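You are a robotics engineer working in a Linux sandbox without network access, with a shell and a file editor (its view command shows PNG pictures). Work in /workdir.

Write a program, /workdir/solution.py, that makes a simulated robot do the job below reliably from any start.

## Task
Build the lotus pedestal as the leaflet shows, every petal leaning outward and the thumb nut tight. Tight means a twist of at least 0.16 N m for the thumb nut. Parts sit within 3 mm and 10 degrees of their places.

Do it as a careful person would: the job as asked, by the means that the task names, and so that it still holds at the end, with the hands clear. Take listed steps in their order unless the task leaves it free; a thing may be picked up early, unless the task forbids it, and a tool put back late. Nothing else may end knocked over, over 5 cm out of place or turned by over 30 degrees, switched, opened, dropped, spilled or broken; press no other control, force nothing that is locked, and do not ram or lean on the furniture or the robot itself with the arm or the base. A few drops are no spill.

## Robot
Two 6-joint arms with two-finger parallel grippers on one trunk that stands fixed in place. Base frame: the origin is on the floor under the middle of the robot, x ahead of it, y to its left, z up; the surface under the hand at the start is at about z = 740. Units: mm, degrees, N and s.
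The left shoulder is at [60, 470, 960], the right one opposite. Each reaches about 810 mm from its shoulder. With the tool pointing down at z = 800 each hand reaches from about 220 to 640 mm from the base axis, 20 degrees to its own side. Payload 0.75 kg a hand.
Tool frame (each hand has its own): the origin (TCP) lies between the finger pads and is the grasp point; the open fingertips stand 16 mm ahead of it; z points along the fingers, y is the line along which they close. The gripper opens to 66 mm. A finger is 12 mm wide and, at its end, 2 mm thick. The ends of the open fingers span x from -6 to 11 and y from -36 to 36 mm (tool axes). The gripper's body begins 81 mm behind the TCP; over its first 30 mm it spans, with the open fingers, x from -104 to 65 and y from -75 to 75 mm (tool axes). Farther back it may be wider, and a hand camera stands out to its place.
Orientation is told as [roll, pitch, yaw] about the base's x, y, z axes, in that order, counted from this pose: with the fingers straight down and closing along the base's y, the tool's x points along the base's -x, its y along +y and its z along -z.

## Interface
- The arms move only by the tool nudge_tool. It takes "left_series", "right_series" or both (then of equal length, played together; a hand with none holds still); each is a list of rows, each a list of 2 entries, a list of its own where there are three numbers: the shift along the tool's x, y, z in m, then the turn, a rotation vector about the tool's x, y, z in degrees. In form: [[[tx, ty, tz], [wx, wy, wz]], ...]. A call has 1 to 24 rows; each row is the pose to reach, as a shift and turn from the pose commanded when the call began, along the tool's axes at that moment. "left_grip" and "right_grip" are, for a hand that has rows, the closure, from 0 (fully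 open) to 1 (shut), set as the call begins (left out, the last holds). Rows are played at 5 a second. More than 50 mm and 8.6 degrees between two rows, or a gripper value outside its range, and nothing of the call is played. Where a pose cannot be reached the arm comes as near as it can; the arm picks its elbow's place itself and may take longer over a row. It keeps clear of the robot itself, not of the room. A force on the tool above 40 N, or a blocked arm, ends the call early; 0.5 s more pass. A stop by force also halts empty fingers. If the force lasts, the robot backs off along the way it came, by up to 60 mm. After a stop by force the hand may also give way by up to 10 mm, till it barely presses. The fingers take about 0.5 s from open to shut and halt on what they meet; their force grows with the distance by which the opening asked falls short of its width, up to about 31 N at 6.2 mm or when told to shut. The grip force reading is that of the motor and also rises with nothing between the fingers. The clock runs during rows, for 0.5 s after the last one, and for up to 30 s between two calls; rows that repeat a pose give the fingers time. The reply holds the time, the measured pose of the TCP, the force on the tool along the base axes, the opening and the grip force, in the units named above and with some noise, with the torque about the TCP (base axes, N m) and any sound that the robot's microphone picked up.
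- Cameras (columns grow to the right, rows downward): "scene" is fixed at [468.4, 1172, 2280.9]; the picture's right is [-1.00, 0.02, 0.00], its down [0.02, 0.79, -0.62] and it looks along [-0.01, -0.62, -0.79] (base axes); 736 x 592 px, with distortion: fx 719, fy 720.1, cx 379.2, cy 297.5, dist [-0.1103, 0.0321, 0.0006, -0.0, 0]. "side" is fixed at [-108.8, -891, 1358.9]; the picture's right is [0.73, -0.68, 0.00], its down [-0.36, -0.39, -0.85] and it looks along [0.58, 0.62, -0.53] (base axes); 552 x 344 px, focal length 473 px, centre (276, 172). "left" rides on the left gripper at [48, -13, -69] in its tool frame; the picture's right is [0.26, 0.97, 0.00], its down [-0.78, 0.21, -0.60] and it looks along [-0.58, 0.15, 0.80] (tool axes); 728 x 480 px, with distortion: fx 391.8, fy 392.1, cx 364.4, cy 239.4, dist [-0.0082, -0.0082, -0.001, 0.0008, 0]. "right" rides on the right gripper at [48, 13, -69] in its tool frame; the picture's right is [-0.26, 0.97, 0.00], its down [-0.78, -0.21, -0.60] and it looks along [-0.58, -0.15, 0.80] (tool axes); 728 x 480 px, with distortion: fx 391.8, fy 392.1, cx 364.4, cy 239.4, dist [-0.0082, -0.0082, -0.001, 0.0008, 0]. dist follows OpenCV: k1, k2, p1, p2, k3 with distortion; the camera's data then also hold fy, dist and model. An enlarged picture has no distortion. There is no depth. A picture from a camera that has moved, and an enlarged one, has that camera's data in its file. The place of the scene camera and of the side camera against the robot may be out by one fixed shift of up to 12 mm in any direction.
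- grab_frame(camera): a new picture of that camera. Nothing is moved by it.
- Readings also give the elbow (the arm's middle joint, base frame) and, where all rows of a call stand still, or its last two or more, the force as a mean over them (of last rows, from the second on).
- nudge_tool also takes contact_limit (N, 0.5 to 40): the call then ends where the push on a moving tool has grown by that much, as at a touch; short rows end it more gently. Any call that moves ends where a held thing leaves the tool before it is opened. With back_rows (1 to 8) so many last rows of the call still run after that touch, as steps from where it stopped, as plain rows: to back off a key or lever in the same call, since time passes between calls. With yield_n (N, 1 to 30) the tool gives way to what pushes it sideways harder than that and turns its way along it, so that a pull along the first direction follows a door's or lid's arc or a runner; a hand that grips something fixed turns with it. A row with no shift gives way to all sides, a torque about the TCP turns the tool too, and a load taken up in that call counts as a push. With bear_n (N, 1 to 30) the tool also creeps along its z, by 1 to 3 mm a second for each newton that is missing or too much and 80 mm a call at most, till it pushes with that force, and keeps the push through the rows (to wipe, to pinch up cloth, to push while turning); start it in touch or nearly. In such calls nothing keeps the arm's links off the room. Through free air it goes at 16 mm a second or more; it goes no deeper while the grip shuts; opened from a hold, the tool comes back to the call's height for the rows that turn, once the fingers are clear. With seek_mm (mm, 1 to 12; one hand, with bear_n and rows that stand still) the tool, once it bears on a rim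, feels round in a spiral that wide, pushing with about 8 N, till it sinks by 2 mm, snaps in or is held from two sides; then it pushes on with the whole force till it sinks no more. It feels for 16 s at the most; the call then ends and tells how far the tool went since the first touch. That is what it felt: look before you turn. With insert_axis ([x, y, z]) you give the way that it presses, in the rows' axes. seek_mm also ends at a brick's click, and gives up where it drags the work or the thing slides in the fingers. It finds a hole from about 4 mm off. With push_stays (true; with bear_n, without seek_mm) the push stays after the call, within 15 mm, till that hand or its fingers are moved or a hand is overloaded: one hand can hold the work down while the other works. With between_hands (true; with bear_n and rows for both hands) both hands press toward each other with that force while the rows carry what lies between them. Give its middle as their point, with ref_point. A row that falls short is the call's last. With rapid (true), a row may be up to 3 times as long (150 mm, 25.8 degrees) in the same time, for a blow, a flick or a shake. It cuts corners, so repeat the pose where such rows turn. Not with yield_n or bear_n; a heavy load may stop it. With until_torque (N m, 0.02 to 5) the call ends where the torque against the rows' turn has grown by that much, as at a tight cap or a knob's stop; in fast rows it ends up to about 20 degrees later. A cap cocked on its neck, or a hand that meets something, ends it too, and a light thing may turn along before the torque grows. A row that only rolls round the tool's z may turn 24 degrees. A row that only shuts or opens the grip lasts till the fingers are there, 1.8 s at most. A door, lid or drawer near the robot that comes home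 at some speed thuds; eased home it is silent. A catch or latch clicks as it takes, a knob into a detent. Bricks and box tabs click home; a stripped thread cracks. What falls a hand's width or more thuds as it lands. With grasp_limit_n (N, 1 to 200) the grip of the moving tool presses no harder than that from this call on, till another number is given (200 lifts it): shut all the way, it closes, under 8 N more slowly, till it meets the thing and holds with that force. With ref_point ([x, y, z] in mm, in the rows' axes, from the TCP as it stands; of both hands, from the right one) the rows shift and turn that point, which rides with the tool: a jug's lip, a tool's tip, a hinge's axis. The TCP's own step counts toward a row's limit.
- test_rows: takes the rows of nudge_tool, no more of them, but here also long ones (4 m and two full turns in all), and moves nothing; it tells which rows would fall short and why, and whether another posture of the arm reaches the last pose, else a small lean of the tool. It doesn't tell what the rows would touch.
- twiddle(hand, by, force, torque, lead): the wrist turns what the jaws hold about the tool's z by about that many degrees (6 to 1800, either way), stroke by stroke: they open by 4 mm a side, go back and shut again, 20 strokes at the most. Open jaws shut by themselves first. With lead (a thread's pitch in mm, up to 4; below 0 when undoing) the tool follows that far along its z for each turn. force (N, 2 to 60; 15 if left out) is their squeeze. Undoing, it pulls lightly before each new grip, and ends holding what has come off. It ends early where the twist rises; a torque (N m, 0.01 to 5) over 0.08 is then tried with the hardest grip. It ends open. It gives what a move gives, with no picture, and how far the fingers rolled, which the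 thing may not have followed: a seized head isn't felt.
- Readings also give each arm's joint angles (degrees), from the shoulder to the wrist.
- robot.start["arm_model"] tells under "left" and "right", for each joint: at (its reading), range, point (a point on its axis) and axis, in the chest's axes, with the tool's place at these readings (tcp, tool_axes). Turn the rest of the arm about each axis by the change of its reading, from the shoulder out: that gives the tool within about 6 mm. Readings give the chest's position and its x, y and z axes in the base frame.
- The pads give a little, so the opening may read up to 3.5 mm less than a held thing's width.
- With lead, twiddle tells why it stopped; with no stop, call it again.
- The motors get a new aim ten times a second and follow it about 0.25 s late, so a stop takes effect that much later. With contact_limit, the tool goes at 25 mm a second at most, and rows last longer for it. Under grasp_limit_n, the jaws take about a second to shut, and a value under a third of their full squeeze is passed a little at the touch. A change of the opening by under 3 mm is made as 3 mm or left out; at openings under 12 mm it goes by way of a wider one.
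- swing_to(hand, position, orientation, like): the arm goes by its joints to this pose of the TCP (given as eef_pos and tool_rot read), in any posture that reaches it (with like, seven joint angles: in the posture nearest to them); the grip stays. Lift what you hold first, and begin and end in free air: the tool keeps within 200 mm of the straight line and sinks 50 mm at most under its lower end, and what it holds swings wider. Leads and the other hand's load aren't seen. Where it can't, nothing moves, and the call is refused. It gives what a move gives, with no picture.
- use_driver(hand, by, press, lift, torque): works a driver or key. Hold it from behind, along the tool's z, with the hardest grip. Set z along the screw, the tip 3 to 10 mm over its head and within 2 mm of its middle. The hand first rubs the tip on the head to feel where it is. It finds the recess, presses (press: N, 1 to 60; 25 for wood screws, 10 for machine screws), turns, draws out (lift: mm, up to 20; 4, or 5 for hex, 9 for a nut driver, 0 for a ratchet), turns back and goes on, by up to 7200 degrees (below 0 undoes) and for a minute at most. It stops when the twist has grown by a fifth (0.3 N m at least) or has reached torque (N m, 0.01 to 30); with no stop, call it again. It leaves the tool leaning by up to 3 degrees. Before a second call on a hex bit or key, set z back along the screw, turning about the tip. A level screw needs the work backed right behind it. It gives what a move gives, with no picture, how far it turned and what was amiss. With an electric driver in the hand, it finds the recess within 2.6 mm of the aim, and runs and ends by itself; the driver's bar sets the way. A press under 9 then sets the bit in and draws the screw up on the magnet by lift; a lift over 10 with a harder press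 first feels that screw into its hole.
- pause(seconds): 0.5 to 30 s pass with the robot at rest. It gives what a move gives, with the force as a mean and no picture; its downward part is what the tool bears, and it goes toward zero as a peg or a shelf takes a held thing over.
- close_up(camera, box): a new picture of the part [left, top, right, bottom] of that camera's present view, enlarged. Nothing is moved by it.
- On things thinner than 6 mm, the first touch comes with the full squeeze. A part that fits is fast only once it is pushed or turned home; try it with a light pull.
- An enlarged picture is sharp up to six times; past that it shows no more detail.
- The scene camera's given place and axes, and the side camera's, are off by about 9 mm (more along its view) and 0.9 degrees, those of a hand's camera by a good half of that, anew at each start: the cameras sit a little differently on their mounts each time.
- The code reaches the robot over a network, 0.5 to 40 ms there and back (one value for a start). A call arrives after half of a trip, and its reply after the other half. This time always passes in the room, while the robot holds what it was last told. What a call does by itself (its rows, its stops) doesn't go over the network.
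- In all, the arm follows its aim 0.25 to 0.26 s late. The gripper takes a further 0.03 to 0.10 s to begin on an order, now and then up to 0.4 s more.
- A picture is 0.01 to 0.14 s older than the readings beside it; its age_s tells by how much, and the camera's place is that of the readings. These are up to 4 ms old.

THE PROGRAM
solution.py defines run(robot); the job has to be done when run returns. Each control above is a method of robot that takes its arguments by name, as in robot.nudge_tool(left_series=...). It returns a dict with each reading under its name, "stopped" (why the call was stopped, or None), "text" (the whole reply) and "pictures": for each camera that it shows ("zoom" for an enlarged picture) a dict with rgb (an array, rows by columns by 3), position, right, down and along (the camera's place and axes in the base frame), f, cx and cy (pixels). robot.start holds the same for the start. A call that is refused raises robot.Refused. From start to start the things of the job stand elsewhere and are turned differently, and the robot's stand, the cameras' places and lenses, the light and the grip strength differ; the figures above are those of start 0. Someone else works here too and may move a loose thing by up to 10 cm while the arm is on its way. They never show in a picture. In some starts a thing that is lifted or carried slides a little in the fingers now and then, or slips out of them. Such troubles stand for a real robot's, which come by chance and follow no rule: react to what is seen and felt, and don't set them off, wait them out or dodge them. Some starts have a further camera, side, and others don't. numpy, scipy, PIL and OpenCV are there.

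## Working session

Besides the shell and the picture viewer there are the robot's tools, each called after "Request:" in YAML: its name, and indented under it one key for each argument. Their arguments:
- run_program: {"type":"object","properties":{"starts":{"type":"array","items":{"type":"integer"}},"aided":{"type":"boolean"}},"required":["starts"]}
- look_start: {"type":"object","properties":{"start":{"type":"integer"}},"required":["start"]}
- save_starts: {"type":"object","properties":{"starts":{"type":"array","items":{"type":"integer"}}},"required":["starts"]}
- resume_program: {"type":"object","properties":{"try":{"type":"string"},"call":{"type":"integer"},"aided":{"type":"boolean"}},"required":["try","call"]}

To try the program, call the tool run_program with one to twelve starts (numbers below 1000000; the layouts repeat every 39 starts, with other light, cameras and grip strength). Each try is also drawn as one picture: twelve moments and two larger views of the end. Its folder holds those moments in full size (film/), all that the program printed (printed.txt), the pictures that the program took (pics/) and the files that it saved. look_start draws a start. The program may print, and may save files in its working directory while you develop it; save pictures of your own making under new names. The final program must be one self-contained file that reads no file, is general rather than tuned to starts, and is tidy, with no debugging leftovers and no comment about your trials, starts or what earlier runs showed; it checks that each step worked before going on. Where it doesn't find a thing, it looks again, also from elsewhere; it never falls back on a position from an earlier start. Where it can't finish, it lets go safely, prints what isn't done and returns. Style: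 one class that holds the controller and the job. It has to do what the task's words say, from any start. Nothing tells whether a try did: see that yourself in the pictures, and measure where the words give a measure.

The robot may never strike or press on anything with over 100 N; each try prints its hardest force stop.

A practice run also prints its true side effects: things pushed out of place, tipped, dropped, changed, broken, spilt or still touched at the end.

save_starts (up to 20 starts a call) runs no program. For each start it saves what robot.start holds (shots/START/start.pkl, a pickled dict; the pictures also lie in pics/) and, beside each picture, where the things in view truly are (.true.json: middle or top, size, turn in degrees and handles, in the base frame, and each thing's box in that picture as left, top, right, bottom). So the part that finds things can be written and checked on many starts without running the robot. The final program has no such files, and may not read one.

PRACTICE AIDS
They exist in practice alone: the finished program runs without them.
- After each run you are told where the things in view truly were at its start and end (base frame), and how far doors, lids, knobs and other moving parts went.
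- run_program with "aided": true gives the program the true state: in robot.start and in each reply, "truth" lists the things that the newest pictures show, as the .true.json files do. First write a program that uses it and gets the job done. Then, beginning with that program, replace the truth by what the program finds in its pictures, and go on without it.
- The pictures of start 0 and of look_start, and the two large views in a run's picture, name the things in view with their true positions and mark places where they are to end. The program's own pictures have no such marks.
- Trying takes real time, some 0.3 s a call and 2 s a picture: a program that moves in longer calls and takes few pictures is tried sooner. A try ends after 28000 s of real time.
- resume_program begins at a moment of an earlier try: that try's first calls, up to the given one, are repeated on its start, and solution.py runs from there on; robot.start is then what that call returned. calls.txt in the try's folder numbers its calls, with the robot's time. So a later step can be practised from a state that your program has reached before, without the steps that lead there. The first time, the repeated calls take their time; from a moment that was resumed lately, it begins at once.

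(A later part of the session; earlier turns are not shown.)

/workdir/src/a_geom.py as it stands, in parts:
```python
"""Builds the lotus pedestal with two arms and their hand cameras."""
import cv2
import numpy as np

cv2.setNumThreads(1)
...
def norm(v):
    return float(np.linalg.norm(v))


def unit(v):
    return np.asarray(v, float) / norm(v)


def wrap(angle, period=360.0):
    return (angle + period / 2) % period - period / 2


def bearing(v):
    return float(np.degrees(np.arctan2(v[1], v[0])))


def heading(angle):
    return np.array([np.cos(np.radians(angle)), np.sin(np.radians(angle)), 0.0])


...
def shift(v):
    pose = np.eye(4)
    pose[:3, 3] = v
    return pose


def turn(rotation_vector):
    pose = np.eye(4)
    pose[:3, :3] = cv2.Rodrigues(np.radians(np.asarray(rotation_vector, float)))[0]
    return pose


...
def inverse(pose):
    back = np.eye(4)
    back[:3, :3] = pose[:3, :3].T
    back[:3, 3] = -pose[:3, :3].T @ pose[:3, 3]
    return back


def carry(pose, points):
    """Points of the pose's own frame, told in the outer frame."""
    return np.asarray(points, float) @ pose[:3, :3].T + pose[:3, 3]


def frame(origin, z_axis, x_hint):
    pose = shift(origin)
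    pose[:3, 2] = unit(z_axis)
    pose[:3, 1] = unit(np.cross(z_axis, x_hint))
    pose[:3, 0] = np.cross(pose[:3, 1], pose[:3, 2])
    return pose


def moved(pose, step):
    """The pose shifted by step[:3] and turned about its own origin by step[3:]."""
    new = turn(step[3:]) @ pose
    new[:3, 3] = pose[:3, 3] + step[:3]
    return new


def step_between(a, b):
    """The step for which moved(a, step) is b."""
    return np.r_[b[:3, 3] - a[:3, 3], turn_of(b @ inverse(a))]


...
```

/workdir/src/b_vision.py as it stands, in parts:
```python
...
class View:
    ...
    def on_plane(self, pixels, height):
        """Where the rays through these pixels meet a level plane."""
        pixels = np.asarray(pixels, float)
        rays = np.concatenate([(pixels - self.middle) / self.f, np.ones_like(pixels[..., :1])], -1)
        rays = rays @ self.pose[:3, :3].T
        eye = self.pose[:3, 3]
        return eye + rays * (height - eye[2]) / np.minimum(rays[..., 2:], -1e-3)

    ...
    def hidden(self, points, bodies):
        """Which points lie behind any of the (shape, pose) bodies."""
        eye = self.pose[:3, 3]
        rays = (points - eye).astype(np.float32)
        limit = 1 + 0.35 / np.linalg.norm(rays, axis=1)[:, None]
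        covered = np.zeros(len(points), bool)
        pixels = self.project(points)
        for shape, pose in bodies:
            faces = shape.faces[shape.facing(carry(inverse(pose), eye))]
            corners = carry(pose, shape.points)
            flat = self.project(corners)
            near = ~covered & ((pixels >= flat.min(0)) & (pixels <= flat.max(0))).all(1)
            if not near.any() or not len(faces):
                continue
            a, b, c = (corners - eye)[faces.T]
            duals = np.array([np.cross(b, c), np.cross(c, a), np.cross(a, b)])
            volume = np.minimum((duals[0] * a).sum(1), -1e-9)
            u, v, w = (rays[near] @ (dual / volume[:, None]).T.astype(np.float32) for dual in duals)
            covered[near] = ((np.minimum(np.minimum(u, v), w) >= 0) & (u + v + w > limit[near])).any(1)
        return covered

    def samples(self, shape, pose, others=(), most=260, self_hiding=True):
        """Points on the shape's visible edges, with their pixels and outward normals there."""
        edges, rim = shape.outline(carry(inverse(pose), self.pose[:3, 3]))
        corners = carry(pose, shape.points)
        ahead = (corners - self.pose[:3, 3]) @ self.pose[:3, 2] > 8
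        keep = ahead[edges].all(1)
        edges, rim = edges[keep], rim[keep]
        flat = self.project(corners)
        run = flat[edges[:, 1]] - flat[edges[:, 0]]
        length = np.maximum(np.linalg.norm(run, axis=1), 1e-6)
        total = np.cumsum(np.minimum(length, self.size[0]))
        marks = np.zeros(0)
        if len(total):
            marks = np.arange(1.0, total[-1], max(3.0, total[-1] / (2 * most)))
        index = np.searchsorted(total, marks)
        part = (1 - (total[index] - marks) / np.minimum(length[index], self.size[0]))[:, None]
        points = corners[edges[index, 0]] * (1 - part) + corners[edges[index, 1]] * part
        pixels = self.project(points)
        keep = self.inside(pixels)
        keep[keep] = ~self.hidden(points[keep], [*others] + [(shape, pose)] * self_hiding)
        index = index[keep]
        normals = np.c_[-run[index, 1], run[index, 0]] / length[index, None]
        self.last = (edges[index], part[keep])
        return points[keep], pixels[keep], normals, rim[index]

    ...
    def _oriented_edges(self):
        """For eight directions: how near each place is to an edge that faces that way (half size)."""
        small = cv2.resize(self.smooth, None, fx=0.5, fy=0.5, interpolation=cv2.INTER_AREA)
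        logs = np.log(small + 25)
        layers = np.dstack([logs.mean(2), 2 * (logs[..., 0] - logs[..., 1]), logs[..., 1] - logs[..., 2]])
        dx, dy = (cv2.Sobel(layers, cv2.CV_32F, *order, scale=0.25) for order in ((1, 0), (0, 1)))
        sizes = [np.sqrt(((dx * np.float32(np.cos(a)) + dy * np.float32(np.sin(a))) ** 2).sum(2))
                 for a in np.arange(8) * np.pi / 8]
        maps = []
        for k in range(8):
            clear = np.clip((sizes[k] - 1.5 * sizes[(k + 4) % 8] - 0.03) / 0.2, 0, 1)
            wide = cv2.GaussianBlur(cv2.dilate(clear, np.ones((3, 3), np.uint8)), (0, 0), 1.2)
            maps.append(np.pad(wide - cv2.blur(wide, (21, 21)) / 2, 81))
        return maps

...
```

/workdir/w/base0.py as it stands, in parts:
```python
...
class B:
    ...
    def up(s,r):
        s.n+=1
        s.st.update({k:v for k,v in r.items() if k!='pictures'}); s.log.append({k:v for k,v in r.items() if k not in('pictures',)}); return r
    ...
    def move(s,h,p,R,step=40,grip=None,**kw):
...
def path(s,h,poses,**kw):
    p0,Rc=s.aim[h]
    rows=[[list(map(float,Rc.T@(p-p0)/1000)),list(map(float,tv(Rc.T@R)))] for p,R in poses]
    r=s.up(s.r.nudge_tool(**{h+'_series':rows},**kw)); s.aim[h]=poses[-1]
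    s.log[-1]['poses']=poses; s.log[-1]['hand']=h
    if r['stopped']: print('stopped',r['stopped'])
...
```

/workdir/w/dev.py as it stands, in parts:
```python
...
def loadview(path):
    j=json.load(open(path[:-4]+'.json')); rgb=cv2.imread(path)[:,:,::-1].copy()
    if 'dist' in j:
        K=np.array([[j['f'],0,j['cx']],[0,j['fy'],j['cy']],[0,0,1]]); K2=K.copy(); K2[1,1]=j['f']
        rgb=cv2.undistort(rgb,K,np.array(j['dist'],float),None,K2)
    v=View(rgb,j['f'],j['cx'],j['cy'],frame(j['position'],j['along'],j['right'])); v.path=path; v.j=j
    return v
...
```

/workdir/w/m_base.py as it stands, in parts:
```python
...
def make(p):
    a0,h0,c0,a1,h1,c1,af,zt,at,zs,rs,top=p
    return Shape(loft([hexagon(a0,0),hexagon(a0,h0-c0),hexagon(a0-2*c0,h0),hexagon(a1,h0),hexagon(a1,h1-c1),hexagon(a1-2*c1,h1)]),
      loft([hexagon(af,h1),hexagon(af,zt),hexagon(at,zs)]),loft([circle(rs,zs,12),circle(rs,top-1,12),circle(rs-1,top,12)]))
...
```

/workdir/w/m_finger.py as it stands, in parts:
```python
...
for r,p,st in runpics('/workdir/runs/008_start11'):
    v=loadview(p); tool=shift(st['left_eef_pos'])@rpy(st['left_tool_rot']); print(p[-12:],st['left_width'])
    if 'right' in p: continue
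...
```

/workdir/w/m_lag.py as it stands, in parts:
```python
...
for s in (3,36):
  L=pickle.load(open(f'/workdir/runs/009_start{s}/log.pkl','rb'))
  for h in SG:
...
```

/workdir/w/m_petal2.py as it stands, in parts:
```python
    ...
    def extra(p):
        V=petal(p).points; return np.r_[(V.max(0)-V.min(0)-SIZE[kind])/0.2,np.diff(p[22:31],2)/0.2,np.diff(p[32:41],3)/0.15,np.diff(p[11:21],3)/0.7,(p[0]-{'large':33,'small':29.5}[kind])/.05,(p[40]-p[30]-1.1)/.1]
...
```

```bash
cd /workdir && mkdir -p old && cp src/*.py old/ && cp w/dev.py old/dev.py && rm src/b_vision.py && python3 - <<'E'
s=open('src/a_geom.py').read()
s=s.replace('import cv2\nimport numpy as np\n','from types import SimpleNamespace as Record\n\nimport cv2\nimport numpy as np\n')
s=s.replace('''    pose = shift(origin)
    pose[:3, 2] = unit(z_axis)
    pose[:3, 1] = unit(np.cross(z_axis, x_hint))
    pose[:3, 0] = np.cross(pose[:3, 1], pose[:3, 2])
''','''    pose = shift(origin)
    pose[:3, 2] = unit(z_axis)
    pose[:3, 1] = unit(cross(z_axis, x_hint))
    pose[:3, 0] = cross(pose[:3, 1], pose[:3, 2])
''')
s=s.replace('''def wrap(angle''','''def cross(a, b):
    return np.array([a[1] * b[2] - a[2] * b[1], a[2] * b[0] - a[0] * b[2], a[0] * b[1] - a[1] * b[0]])


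def wrap(angle''')
s=s.replace('''def heading(angle):
    return np.array([np.cos(np.radians(angle)), np.sin(np.radians(angle)), 0.0])
''','''def heading(angle, rise=0.0):
    angle, rise = np.radians([angle, rise])
    return np.array([np.cos(angle) * np.cos(rise), np.sin(angle) * np.cos(rise), np.sin(rise)])
''')
s=s.rstrip()+'''


def between(a, b, part):
    return moved(a, step_between(a, b) * part)


def least_squares(misfit, guess, rounds=4):
    """The values near guess for which the vector misfit(values) is shortest."""
    values = np.array(guess, float)
    for _ in range(rounds):
        here = misfit(values)
        rates = np.array([misfit(values + step) - here for step in np.eye(len(values)) * 1e-3]).T / 1e-3
        values -= np.linalg.lstsq(rates, here, rcond=None)[0]
    return values


'''
open('src/a_geom.py','w').write(s)
E
cat > src/b_mesh.py <<'E'
# ---------------------------------------------------------------- meshes

def loft(rings, closed=False):
    """Vertices and triangles of a skin over counter-clockwise rings, from the bottom up.

    A closed skin returns to its first ring, which leaves a bore; else both ends get a lid.
    """
    rings = np.asarray(rings, float)
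    count, n = rings.shape[:2]
    k = np.arange(n)
    faces = []
    for i in range(count if closed else count - 1):
        a, b = i * n + k, i * n + (k + 1) % n
        c, d = (i + 1) % count * n + (k + 1) % n, (i + 1) % count * n + k
        faces += [np.c_[a, b, c], np.c_[a, c, d]]
    points = rings.reshape(-1, 3)
    if not closed:
        points = np.vstack([points, rings[0].mean(0), rings[-1].mean(0)])
        top = (count - 1) * n
        faces += [np.c_[(k + 1) % n, k, np.full(n, count * n)],
                  np.c_[top + k, top + (k + 1) % n, np.full(n, count * n + 1)]]
    return points, np.vstack(faces)


def circle(radius, z, n=36, scallop=0.0):
    """A ring of n points; scallop is the relative depth of twelve notches."""
    angle = np.arange(n) * 2 * np.pi / n
    radius = radius * (1 - scallop * (1 - np.abs(np.cos(6 * angle))))
    return np.c_[radius * np.cos(angle), radius * np.sin(angle), np.full(n, z)]


def hexagon(across_flats, z, n=6):
    """A hexagon with a flat toward x, as a ring of n points."""
    angle = np.arange(n) * 360.0 / n + (30.0 if n == 6 else 0.0)
    radius = across_flats / 2 / np.cos(np.radians(wrap(angle, 60)))
    return np.c_[radius * np.cos(np.radians(angle)), radius * np.sin(np.radians(angle)), np.full(n, z)]


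def rectangle(x, y, z):
    """A ring with the ranges x and y; a single number is a width about zero."""
    x, y = (sorted(span) if np.ndim(span) else (-span / 2, span / 2) for span in (x, y))
    return np.array([[x[0], y[0], z], [x[1], y[0], z], [x[1], y[1], z], [x[0], y[1], z]], float)


def block(x, y, z):
    return loft([rectangle(x, y, level) for level in z])


def turned_part(profile, n=36):
    """A round part with a bore, from its (radius, z) or (radius, z, scallop) corners."""
    return loft([circle(radius, z, n, *rest) for radius, z, *rest in profile], closed=True)


def mouth(corners):
    """A flat four-sided mark: the mouth of a slot."""
    return corners, np.array([[0, 1, 2], [0, 2, 3]])


def face_normals(points, faces):
    a, b, c = points[faces.T]
    normals = np.cross(b - a, c - a)
    return normals / np.maximum(np.linalg.norm(normals, axis=1), 1e-9)[:, None]


def make_shape(*pieces, crease=55.0):
    """A mesh with its edges; those that bend by more than crease show as lines."""
    offsets = np.cumsum([0] + [len(points) for points, _ in pieces])
    points = np.vstack([points for points, _ in pieces])
    faces = np.vstack([faces + k for (_, faces), k in zip(pieces, offsets)])
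    normals = face_normals(points, faces)
    sides = {pair: index for index, (i, j, k) in enumerate(faces.tolist()) for pair in ((i, j), (j, k), (k, i))}
    rows = np.array([(i, j, face, sides.get((j, i), face)) for (i, j), face in sides.items()
                     if i < j or (j, i) not in sides])
    bend = (normals[rows[:, 2]] * normals[rows[:, 3]]).sum(1)
    return Record(points=points, faces=faces, normals=normals, levels=(normals * points[faces[:, 0]]).sum(1),
                  edges=rows[:, :2], beside=rows[:, 2:],
                  sharp=(bend < np.cos(np.radians(crease))) | (rows[:, 2] == rows[:, 3]))


def shown_edges(shape, eye):
    """The edges that face the eye, and which are rims; a rim runs with the body on its left."""
    front = (shape.normals @ eye > shape.levels)[shape.beside]
    rim = front[:, 0] != front[:, 1]
    shown = rim | (shape.sharp & front[:, 0])
    return np.where(front[:, :1], shape.edges, shape.edges[:, ::-1])[shown], rim[shown]


def make_solid(*pieces, spacing=7.0):
    """Convex pieces for clearance checks: their planes, and points along their edges."""
    planes, dots = [], []
    for points, faces in pieces:
        normals = []
        for normal in face_normals(points, faces):
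            if norm(normal) > 0.5 and all(normal @ other < 0.985 for other in normals):
                normals.append(normal)
        planes.append(np.c_[normals, -(points @ np.transpose(normals)).max(0)])
        mesh = make_shape((points, faces), crease=10)
        for a, b in points[mesh.edges[mesh.sharp]]:
            dots.append(np.linspace(a, b, int(np.ceil(norm(b - a) / spacing)) + 1))
    dots = np.vstack(dots)
    dots = dots[np.unique(np.round(dots / (0.4 * spacing)), axis=0, return_index=True)[1]]
    middle = (dots.max(0) + dots.min(0)) / 2
    return Record(planes=np.vstack(planes), firsts=np.cumsum([0] + [len(p) for p in planes[:-1]]), dots=dots,
                  middle=middle, radius=np.linalg.norm(dots - middle, axis=1).max())


def distances(solid, pose, points):
    """About how far each point lies outside the solid."""
    local = carry(inverse(pose), points)
    heights = solid.planes[:, :3] @ local.T + solid.planes[:, 3:]
    return np.maximum.reduceat(heights, solid.firsts).min(0)


def gap_between(first, second, enough=40.0):
    """The gap between two (solid, pose) bodies, up to enough."""
    gap = enough
    middles = [carry(pose, solid.middle) for solid, pose in (first, second)]
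    if norm(middles[0] - middles[1]) < first[0].radius + second[0].radius + enough:
        for (solid, pose), (other, other_pose), middle in zip((first, second), (second, first), middles):
            dots = carry(other_pose, other.dots)
            dots = dots[((dots - middle) ** 2).sum(1) < (solid.radius + enough) ** 2]
            if len(dots):
                gap = min(gap, distances(solid, pose, dots).min())
    return float(gap)


E
cat > src/d_vision.py <<'E'
# ---------------------------------------------------------------- pictures

def make_view(picture):
    """A picture without distortion, with the camera pose that the robot reports for it."""
    rgb, f = np.ascontiguousarray(picture["rgb"]), picture["f"]
    if "dist" in picture:
        lens = np.array([[f, 0, picture["cx"]], [0, picture["fy"], picture["cy"]], [0, 0, 1]])
        plain = lens.copy()
        plain[1, 1] = f
        rgb = cv2.undistort(rgb, lens, np.array(picture["dist"], float), None, plain)
    pose = frame(picture["position"], picture["along"], picture["right"])
    return Record(smooth=cv2.GaussianBlur(rgb.astype(np.float32), (0, 0), 1.0), f=f, pose=pose, reported=pose,
                  middle=np.array([picture["cx"], picture["cy"]]), size=np.array(rgb.shape[1::-1]),
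                  covers=[], slopes=None)


def project(view, points):
    local = carry(inverse(view.pose), points)
    return view.middle + view.f * local[..., :2] / np.maximum(local[..., 2:], 1.0)


def on_level(view, pixels, height):
    """Where the rays through these pixels meet a level plane."""
    pixels = np.asarray(pixels, float)
    rays = np.concatenate([(pixels - view.middle) / view.f, np.ones_like(pixels[..., :1])], -1)
    rays = rays @ view.pose[:3, :3].T
    eye = view.pose[:3, 3]
    return eye + rays * (height - eye[2]) / np.minimum(rays[..., 2:], -1e-3)


def inside(view, pixels, margin=2):
    return ((pixels > margin) & (pixels < view.size - 1 - margin)).all(-1)


def hidden(view, points, bodies):
    """Which points lie behind any of the (shape, pose) bodies."""
    eye = view.pose[:3, 3]
    rays = (points - eye).astype(np.float32)
    limit = 1 + 0.35 / np.linalg.norm(rays, axis=1)[:, None]
    covered = np.zeros(len(points), bool)
    pixels = project(view, points)
    for shape, pose in bodies:
        corners = carry(pose, shape.points)
        flat = project(view, corners)
        near = ~covered & ((pixels >= flat.min(0)) & (pixels <= flat.max(0))).all(1)
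        if not near.any():
            continue
        faces = shape.faces[shape.normals @ carry(inverse(pose), eye) > shape.levels]
        a, b, c = (corners - eye)[faces.T].transpose(0, 2, 1)
        duals = cross(b, c), cross(c, a), cross(a, b)
        volume = np.minimum((duals[0] * a).sum(0), -1e-9)
        u, v, w = (rays[near] @ (dual / volume).astype(np.float32) for dual in duals)
        covered[near] = ((np.minimum(np.minimum(u, v), w) >= 0) & (u + v + w > limit[near])).any(1)
    return covered


def edge_points(view, shape, pose, others=(), most=260):
    """Points on the shape's visible edges, with their pixels and outward normals there."""
    edges, rim = shown_edges(shape, carry(inverse(pose), view.pose[:3, 3]))
    corners = carry(pose, shape.points)
    keep = ((corners - view.pose[:3, 3]) @ view.pose[:3, 2] > 8)[edges].all(1)
    edges, rim = edges[keep], rim[keep]
    flat = project(view, corners)
    run = flat[edges[:, 1]] - flat[edges[:, 0]]
    length = np.maximum(np.linalg.norm(run, axis=1), 1e-6)
    counted = np.minimum(length, view.size[0])
    total = np.cumsum(counted)
    marks = np.arange(1.0, total[-1], max(3.0, total[-1] / (2 * most))) if len(total) else np.zeros(0)
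    index = np.searchsorted(total, marks)
    part = (1 - (total[index] - marks) / counted[index])[:, None]
    points = corners[edges[index, 0]] * (1 - part) + corners[edges[index, 1]] * part
    pixels = project(view, points)
    keep = inside(view, pixels)
    keep[keep] = ~hidden(view, points[keep], [*view.covers, *others, (shape, pose)])
    index = index[keep]
    normals = np.c_[-run[index, 1], run[index, 0]] / length[index, None]
    return Record(points=points[keep], pixels=pixels[keep], normals=normals, rim=rim[index],
                  edges=edges[index], part=part[keep])


def edges_across(view, marks, reach, tint=None):
    """Offsets and weights of the likeliest edges that cross each mark's normal.

    With a tint, a rim counts less where what lies inside it has another colour.
    """
    steps = np.arange(-reach, reach + 1)
    line = marks.pixels[:, None] + marks.normals[:, None] * np.arange(-reach - 4, reach + 5)[None, :, None]
    along = (marks.normals[:, ::-1] * [1, -1])[:, None]
    colours = sum(cv2.remap(view.smooth, (line + along * k).astype(np.float32), None, cv2.INTER_LINEAR,
                            borderMode=cv2.BORDER_REPLICATE) for k in (-2, 0, 2)) / 3
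    slope = colours[:, 2:] - colours[:, :-2]
    hue = slope - colours[:, 1:-1] * (slope.sum(2) / (colours[:, 1:-1].sum(2) + 30))[..., None]
    size = np.sqrt((slope ** 2).sum(2) + 4 * (hue ** 2).sum(2))
    left, here, right = size[:, 2:-4], size[:, 3:-3], size[:, 4:-2]
    contrast = here / (colours[:, 4:-4].mean(2) + 25)
    weight = np.where((here >= left) & (here > right), np.clip((contrast - 0.04) / 0.2, 0, 1), 0)
    weight = weight * np.sqrt(here / (cv2.dilate(here, np.ones((1, 9), np.uint8)) + 1e-6))
    if tint is not None:
        inner, outer = tint(colours[:, 1:-7]), tint(colours[:, 7:-1])
        weight = np.where(marks.rim[:, None], weight * (0.1 + 0.9 * inner) * (1 - 0.3 * outer), weight)
    offset = steps + (right - left) / np.maximum(4 * here - 2 * (left + right), 1e-6)
    best = np.argsort(-weight * np.exp(-(steps / reach) ** 2), axis=1)[:, :4]
    return np.take_along_axis(offset, best, 1), np.take_along_axis(weight, best, 1)


def pixel_rates(view, marks, origin):
    """Pixels along the marks' normals for each mm and degree of a step about origin."""
    local = carry(inverse(view.pose), marks.points)
    pull = np.c_[marks.normals, -(marks.normals * local[:, :2]).sum(1) / local[:, 2]] * view.f / local[:, 2:]
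    pull = pull @ view.pose[:3, :3].T
    return np.c_[pull, np.radians(cross((marks.points - origin).T, pull.T).T)]


def oriented_edges(view):
    """For eight directions: how near each place is to an edge that faces that way (half size)."""
    logs = np.log(cv2.resize(view.smooth, None, fx=0.5, fy=0.5, interpolation=cv2.INTER_AREA) + 25)
    layers = np.dstack([logs.mean(2), 2 * (logs[..., 0] - logs[..., 1]), logs[..., 1] - logs[..., 2]])
    dx, dy = (cv2.Sobel(layers, cv2.CV_32F, *order, scale=0.25) for order in ((1, 0), (0, 1)))
    sizes = [np.sqrt(((dx * np.float32(np.cos(a)) + dy * np.float32(np.sin(a))) ** 2).sum(2))
             for a in np.arange(8) * np.pi / 8]
    maps = []
    for k in range(8):
        clear = np.clip((sizes[k] - 1.5 * sizes[(k + 4) % 8] - 0.03) / 0.2, 0, 1)
        wide = cv2.GaussianBlur(cv2.dilate(clear, np.ones((3, 3), np.uint8)), (0, 0), 1.2)
        maps.append(np.pad(wide - cv2.blur(wide, (21, 21)) / 2, 81))
    return maps


def slide(view, shape, pose, reach, others=(), level=False):
    """The pose, moved by up to reach mm to where its edges match best, and that match.

    It moves across the line of sight or, with level, at its own height.
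    """
    marks = edge_points(view, shape, pose, others, most=110)
    if len(marks.points) < 12:
        return pose, 0.0
    if view.slopes is None:
        view.slopes = oriented_edges(view)
    middle = marks.points.mean(0)
    scale = view.f / carry(inverse(view.pose), middle)[2]
    r = int(np.clip(reach * scale / 2, 2, 80))
    kinds = np.round(np.arctan2(marks.normals[:, 1], marks.normals[:, 0]) * 8 / np.pi).astype(int) % 8
    score = np.zeros((2 * r + 1, 2 * r + 1), np.float32)
    for (column, row), k in zip(((marks.pixels + 0.5) / 2).astype(int) + 81, kinds):
        score += view.slopes[k][row - r:row + r + 1, column - r:column + r + 1]
    row, column = np.unravel_index(score.argmax(), score.shape)
    pixels = np.array([column - r, row - r]) * 2
    way = view.pose[:3, :2] @ (pixels / scale)
    if level:
        way = on_level(view, project(view, middle) + pixels, middle[2]) - middle
    return shift(way) @ pose, float(score.max() / len(kinds))


def fit(view, shape, pose, slack, others=(), tint=None, reaches=(16, 8, 4), expected=None):
    """Draws the shape's edges onto the picture's: the pose, and the share of edges that bear it out.

    slack is how far the pose may be from the expected one: six standard deviations (mm and
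    degrees along the base axes), or their covariance.
    """
    expected = pose if expected is None else expected
    slack = np.asarray(slack, float)
    prior = np.linalg.inv(np.diag(slack ** 2) if slack.ndim == 1 else slack)
    for reach in reaches:
        marks = edge_points(view, shape, pose, others, most=260 if reach < 6 else 150)
        count = len(marks.points)
        if count < 12:
            return Record(pose=pose, support=0.0, count=count, spread=np.linalg.inv(prior))
        offsets, weights = edges_across(view, marks, reach, tint)
        rates = pixel_rates(view, marks, pose[:3, 3])
        drift, step = step_between(expected, pose), np.zeros(6)
        for sigma in np.geomspace(reach / 2, max(reach / 7, 0.7), 7):
            miss = offsets - (rates @ step)[:, None]
            belief = weights * np.exp(-0.5 * (miss / sigma) ** 2)
            belief /= belief.sum(1, keepdims=True) + 0.15
            trust = min(1.0, 100 / count) / max(sigma, 1.0) ** 2
            stiffness = trust * (rates.T * belief.sum(1)) @ rates + prior
            step += np.linalg.solve(stiffness, trust * rates.T @ (belief * miss).sum(1) - prior @ (drift + step))
        pose = moved(pose, step)
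    miss = offsets - (rates @ step)[:, None]
    allowed = max(1.2, 0.3 * view.f / norm(marks.points.mean(0) - view.pose[:3, 3]))
    hits = (np.minimum(2 * weights, 1) * np.exp(-0.5 * (miss / allowed) ** 2)).max(1)
    return Record(pose=pose, support=float(hits.mean()), count=count, spread=np.linalg.inv(stiffness))


E
cat > src/e_arm.py <<'E'
# ---------------------------------------------------------------- arm kinematics
# side is 1 for the left arm and -1 for the right one; joints are the six that move.

UPPER_ARM, ELBOW_OFFSET, FOREARM, HAND = np.hypot(300, 60), np.degrees(np.arctan2(60, 300)), 299.8, 199.7
LOWEST = np.array([-100, -60, 19, -170, 10, -171.0])
HIGHEST = np.array([130, 67, 150, 170, 121, 171.0])


def shoulder_of(side):
    return np.array([60.0, 470.0 * side, 960.0])


def about_z(angle):
    c, s = np.cos(np.radians(angle)), np.sin(np.radians(angle))
    return np.array([[c, -s, 0], [s, c, 0], [0, 0, 1.0]])


def about_y(angle):
    c, s = np.cos(np.radians(angle)), np.sin(np.radians(angle))
    return np.array([[c, 0, s], [0, 1.0, 0], [-s, 0, c]])


def elbow_of(side, joints):
    return shoulder_of(side) + UPPER_ARM * heading(-side * joints[0], 90 - joints[1] - ELBOW_OFFSET)


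def tool_of(side, joints):
    forearm = about_z(-side * joints[0]) @ about_y(joints[1] + joints[2])
    pose = np.eye(4)
    pose[:3, :3] = forearm @ about_z(-side * joints[3]) @ about_y(joints[4]) @ about_z(-side * joints[5])
    pose[:3, 3] = elbow_of(side, joints) + FOREARM * forearm[:, 2] + HAND * pose[:3, 2]
    return pose


def joints_of(side, pose):
    """The joints for a tool pose with the wrist bent forward, or None beyond the arm's length."""
    wrist = pose[:3, 3] - HAND * pose[:3, 2] - shoulder_of(side)
    cosine = (wrist @ wrist - UPPER_ARM ** 2 - FOREARM ** 2) / (2 * UPPER_ARM * FOREARM)
    if abs(cosine) > 1:
        return None
    bend = np.arccos(cosine)
    lean = np.arctan2(norm(wrist[:2]), wrist[2]) - np.arctan2(FOREARM * np.sin(bend), UPPER_ARM + FOREARM * cosine)
    lean, bend, swing = np.degrees(lean), np.degrees(bend), bearing(wrist)
    r = (about_z(swing) @ about_y(lean + bend)).T @ pose[:3, :3]
    return np.array([-side * swing, lean - ELBOW_OFFSET, bend + ELBOW_OFFSET, -side * bearing(r[:2, 2]),
                     np.degrees(np.arccos(np.clip(r[2, 2], -1, 1))), -side * bearing([-r[2, 0], r[2, 1]])])


def reading_pose(position, rotation):
    roll, pitch, yaw = rotation
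    return shift(position) @ turn(Z * yaw) @ turn(Y * pitch) @ turn(X * roll) @ turn(Y * 180)


def camera_mount(side):
    return frame([48, -13 * side, -68.5], [-0.577, 0.154 * side, 0.802], [0.258 * side, 0.966, 0])


def usual_lag(side, joints):
    """How far a command leads each joint at rest: after it moved up (row 0) and down (row 1)."""
    tool = tool_of(side, joints)
    way = heading(-side * joints[0])
    levers = [(point - shoulder_of(side)) @ way
              for point in (elbow_of(side, joints), tool[:3, 3] - HAND * tool[:3, 2], tool[:3, 3])]
    load = np.dot(levers, [0.008, 0.0078, 0.0037])
    return np.array([[0.15, -0.04 * load, 0.15, 0.25, 0.1, 0.2],
                     [-0.18, -1.0 - 0.17 * load, -0.55, -0.22, -0.35, -0.2]])


E
```

```text
(no output)
```

```bash
cd /workdir && cat > w/dev.py <<'E'
import sys,json,pickle,glob,time,os
for f in sorted(glob.glob('/workdir/src/[a-z]_*.py')): pass
exec(compile(''.join(open(f).read() for f in sorted(glob.glob('/workdir/src/[a-z]_*.py'))),'/workdir/w/all.py','exec'))
open('/workdir/w/all.py','w').write(''.join(open(f).read() for f in sorted(glob.glob('/workdir/src/[a-z]_*.py'))))
exec(open('/workdir/w/draw.py').read())
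def loadview(path):
    j=json.load(open(path[:-4]+'.json')); j['rgb']=cv2.imread(path)[:,:,::-1].copy()
    v=make_view(j); v.path=path
    return v
def runpics(d):
    L=pickle.load(open(d+'/log.pkl','rb')); ps=[p for p in sorted(glob.glob(d+'/pics/*.png')) if '/000_' not in p]
    out=[]; st={}
    for r in L:
        if 'left_eef_pos' in r: st=r
        else: out.append((r,ps[len(out)],st))
    return out
def fitdims(make,par,sig,items,tint=None,rounds=(10,6,4,4,3),slack=(8,8,8,3,3,5),extra=None):
    """joint fit of shape parameters and poses; items=[view,pose,others]"""
    par=np.array(par,float); p0=par.copy(); sig=np.array(sig,float); n=len(par)
    E=[it[1].copy() for it in items]
    for reach in rounds:
        D=[]; cache={}
        for it in items:
            v,pose,oth=it[:3]; key=tuple(it[3:])
            if key not in cache:
                S=make(par,*key); cache[key]=S,[(make(par+np.eye(n)[k]*0.01,*key).points-S.points)/0.01 for k in range(n)]
            S,dV=cache[key]
            m=edge_points(v,S,pose,oth,most=600); e,t=m.edges,m.part
            off,w=edges_across(v,m,reach,tint); J=pixel_rates(v,m,pose[:3,3])
            Jp=np.array([(((d[e[:,0]]*(1-t)+d[e[:,1]]*t)@pose[:3,:3].T)*J[:,:3]).sum(1) for d in dV]).T
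            D.append((off,w,J,Jp))
        x=np.zeros(n+6*len(items))
        for sg in np.geomspace(reach/2,max(reach/6,0.7),7):
            H=np.zeros((len(x),len(x))); g=np.zeros(len(x)); sup=[]
            H[:n,:n]=np.diag(1/sig**2); g[:n]=-(par+x[:n]-p0)/sig**2
            if extra is not None:
                r0=extra(par+x[:n]); A=np.array([(extra(par+x[:n]+np.eye(n)[k]*0.01)-r0)/0.01 for k in range(n)]).T
                H[:n,:n]+=A.T@A; g[:n]-=A.T@r0
            for i,(off,w,J,Jp) in enumerate(D):
                idx=np.r_[0:n,n+6*i:n+6*i+6]; A=np.c_[Jp,J]
                miss=off-(A@x[idx])[:,None]; b=w*np.exp(-.5*(miss/sg)**2); sup.append((np.minimum(2*w,1)*np.exp(-.5*(miss/1.2)**2)).max(1).mean()); b/=b.sum(1,keepdims=True)+0.15
                tr=0.3/max(sg,1)**2
                H[np.ix_(idx,idx)]+=tr*(A.T*b.sum(1))@A; g[idx]+=tr*A.T@(b*miss).sum(1)
                k=idx[n:]; P=1/np.array(slack,float)**2; H[k,k]+=P; g[k]-=P*(step_between(E[i],items[i][1])+x[k])
            x+=np.linalg.solve(H,g)
        par+=x[:n]
        for i,it in enumerate(items): it[1]=moved(it[1],x[n+6*i:n+6*i+6])
    return par,np.sqrt(np.diag(np.linalg.inv(H))[:n]),np.array(sup)
E
cat > w/draw.py <<'E'
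np.set_printoptions(precision=2,suppress=True,linewidth=160)
def bgr(v,gamma=0.8): return np.ascontiguousarray((255*(np.clip(v.smooth[:,:,::-1],0,255)/255)**gamma).astype(np.uint8))
def draw(v,bodies,others=(),img=None,col=(0,255,255)):
    img=bgr(v) if img is None else img
    for i,(s,p) in enumerate(bodies):
        m=edge_points(v,s,p,[b for k,b in enumerate(bodies) if k!=i]+list(others),most=300)
        for u,r in zip(m.pixels,m.rim): cv2.circle(img,(int(u[0]*16),int(u[1]*16)),14,col if r else (255,255,0),-1,cv2.LINE_AA,4)
    return img
def sheet(out,ims,cols,sc=1.0):
    H=max(i.shape[0] for i in ims); W=max(i.shape[1] for i in ims); T=[]
    for i in ims:
        t=np.zeros((H,W,3),np.uint8); t[:i.shape[0],:i.shape[1]]=i
        T.append(cv2.resize(t,None,fx=sc,fy=sc,interpolation=cv2.INTER_AREA if sc<1 else cv2.INTER_CUBIC))
    while len(T)%cols: T.append(np.zeros_like(T[0]))
    cv2.imwrite(out,np.vstack([np.hstack(T[i:i+cols]) for i in range(0,len(T),cols)]))
def label(img,t,y=22,sc=0.7):
    cv2.putText(img,t,(4,y),0,sc,(0,0,0),4); cv2.putText(img,t,(4,y),0,sc,(255,255,255),1); return img
def things(r): t=r['truth']; return t['things'] if isinstance(t,dict) else t
E
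cat > w/t.py <<'E'
exec(open('/workdir/w/dev.py').read())
D=[]
for d in ('009_start3','009_start36','009_start25','009_start26'):
  for r in pickle.load(open(f'/workdir/runs/{d}/log.pkl','rb')):
    if 'left_eef_pos' in r:
      for h,s in (('left',1),('right',-1)):
        q=np.delete(r[h+'_joint angles'],2)
        if r.get('hand')==h: D.append((s,q,reading_pose(r[h+'_eef_pos'],r[h+'_tool_rot'])))
def mis(x):
    global UPPER_ARM,ELBOW_OFFSET,FOREARM,HAND
    UPPER_ARM,ELBOW_OFFSET,FOREARM,HAND=x[:4]
    return np.ravel([step_between(T,shift(x[4:7]*[1,s,1])@tool_of(s,q)@shift(x[7:9].tolist()+[0])) for s,q,T in D])
x=least_squares(mis,[305.9,11.3,300,199.7,0,0,0,0,0]); print(x,mis(x).reshape(-1,6).std(0))
x=least_squares(lambda y:mis(np.r_[y,0,0,0,0,0]),x[:4]); print(x,mis(np.r_[x,0,0,0,0,0]).reshape(-1,6).std(0))
print(max(abs(joints_of(s,tool_of(s,q))-q).max() for s,q,T in D))
Q=pickle.load(open('/workdir/w/cal.pkl','rb'))
for h,s in (('left',1),('right',-1)): print(np.mean([step_between(camera_mount(s),inverse(d['tool'])@d['cam']) for k in (3,36) for d in Q[k,h]],0))
E
python3 w/t.py
```

```text
[305.9   11.24 299.94 199.9   -0.     0.01   0.11  -0.05  -0.01] [0.25 0.21 0.29 0.07 0.05 0.07]
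[305.99  11.24 299.95 199.87] [0.25 0.22 0.29 0.07 0.05 0.07]
1.5631940186722204e-13
[-0.03  0.33  0.09 -0.04  0.05  0.08]
[ 0.03 -0.23 -0.06 -0.01  0.01 -0.16]
```

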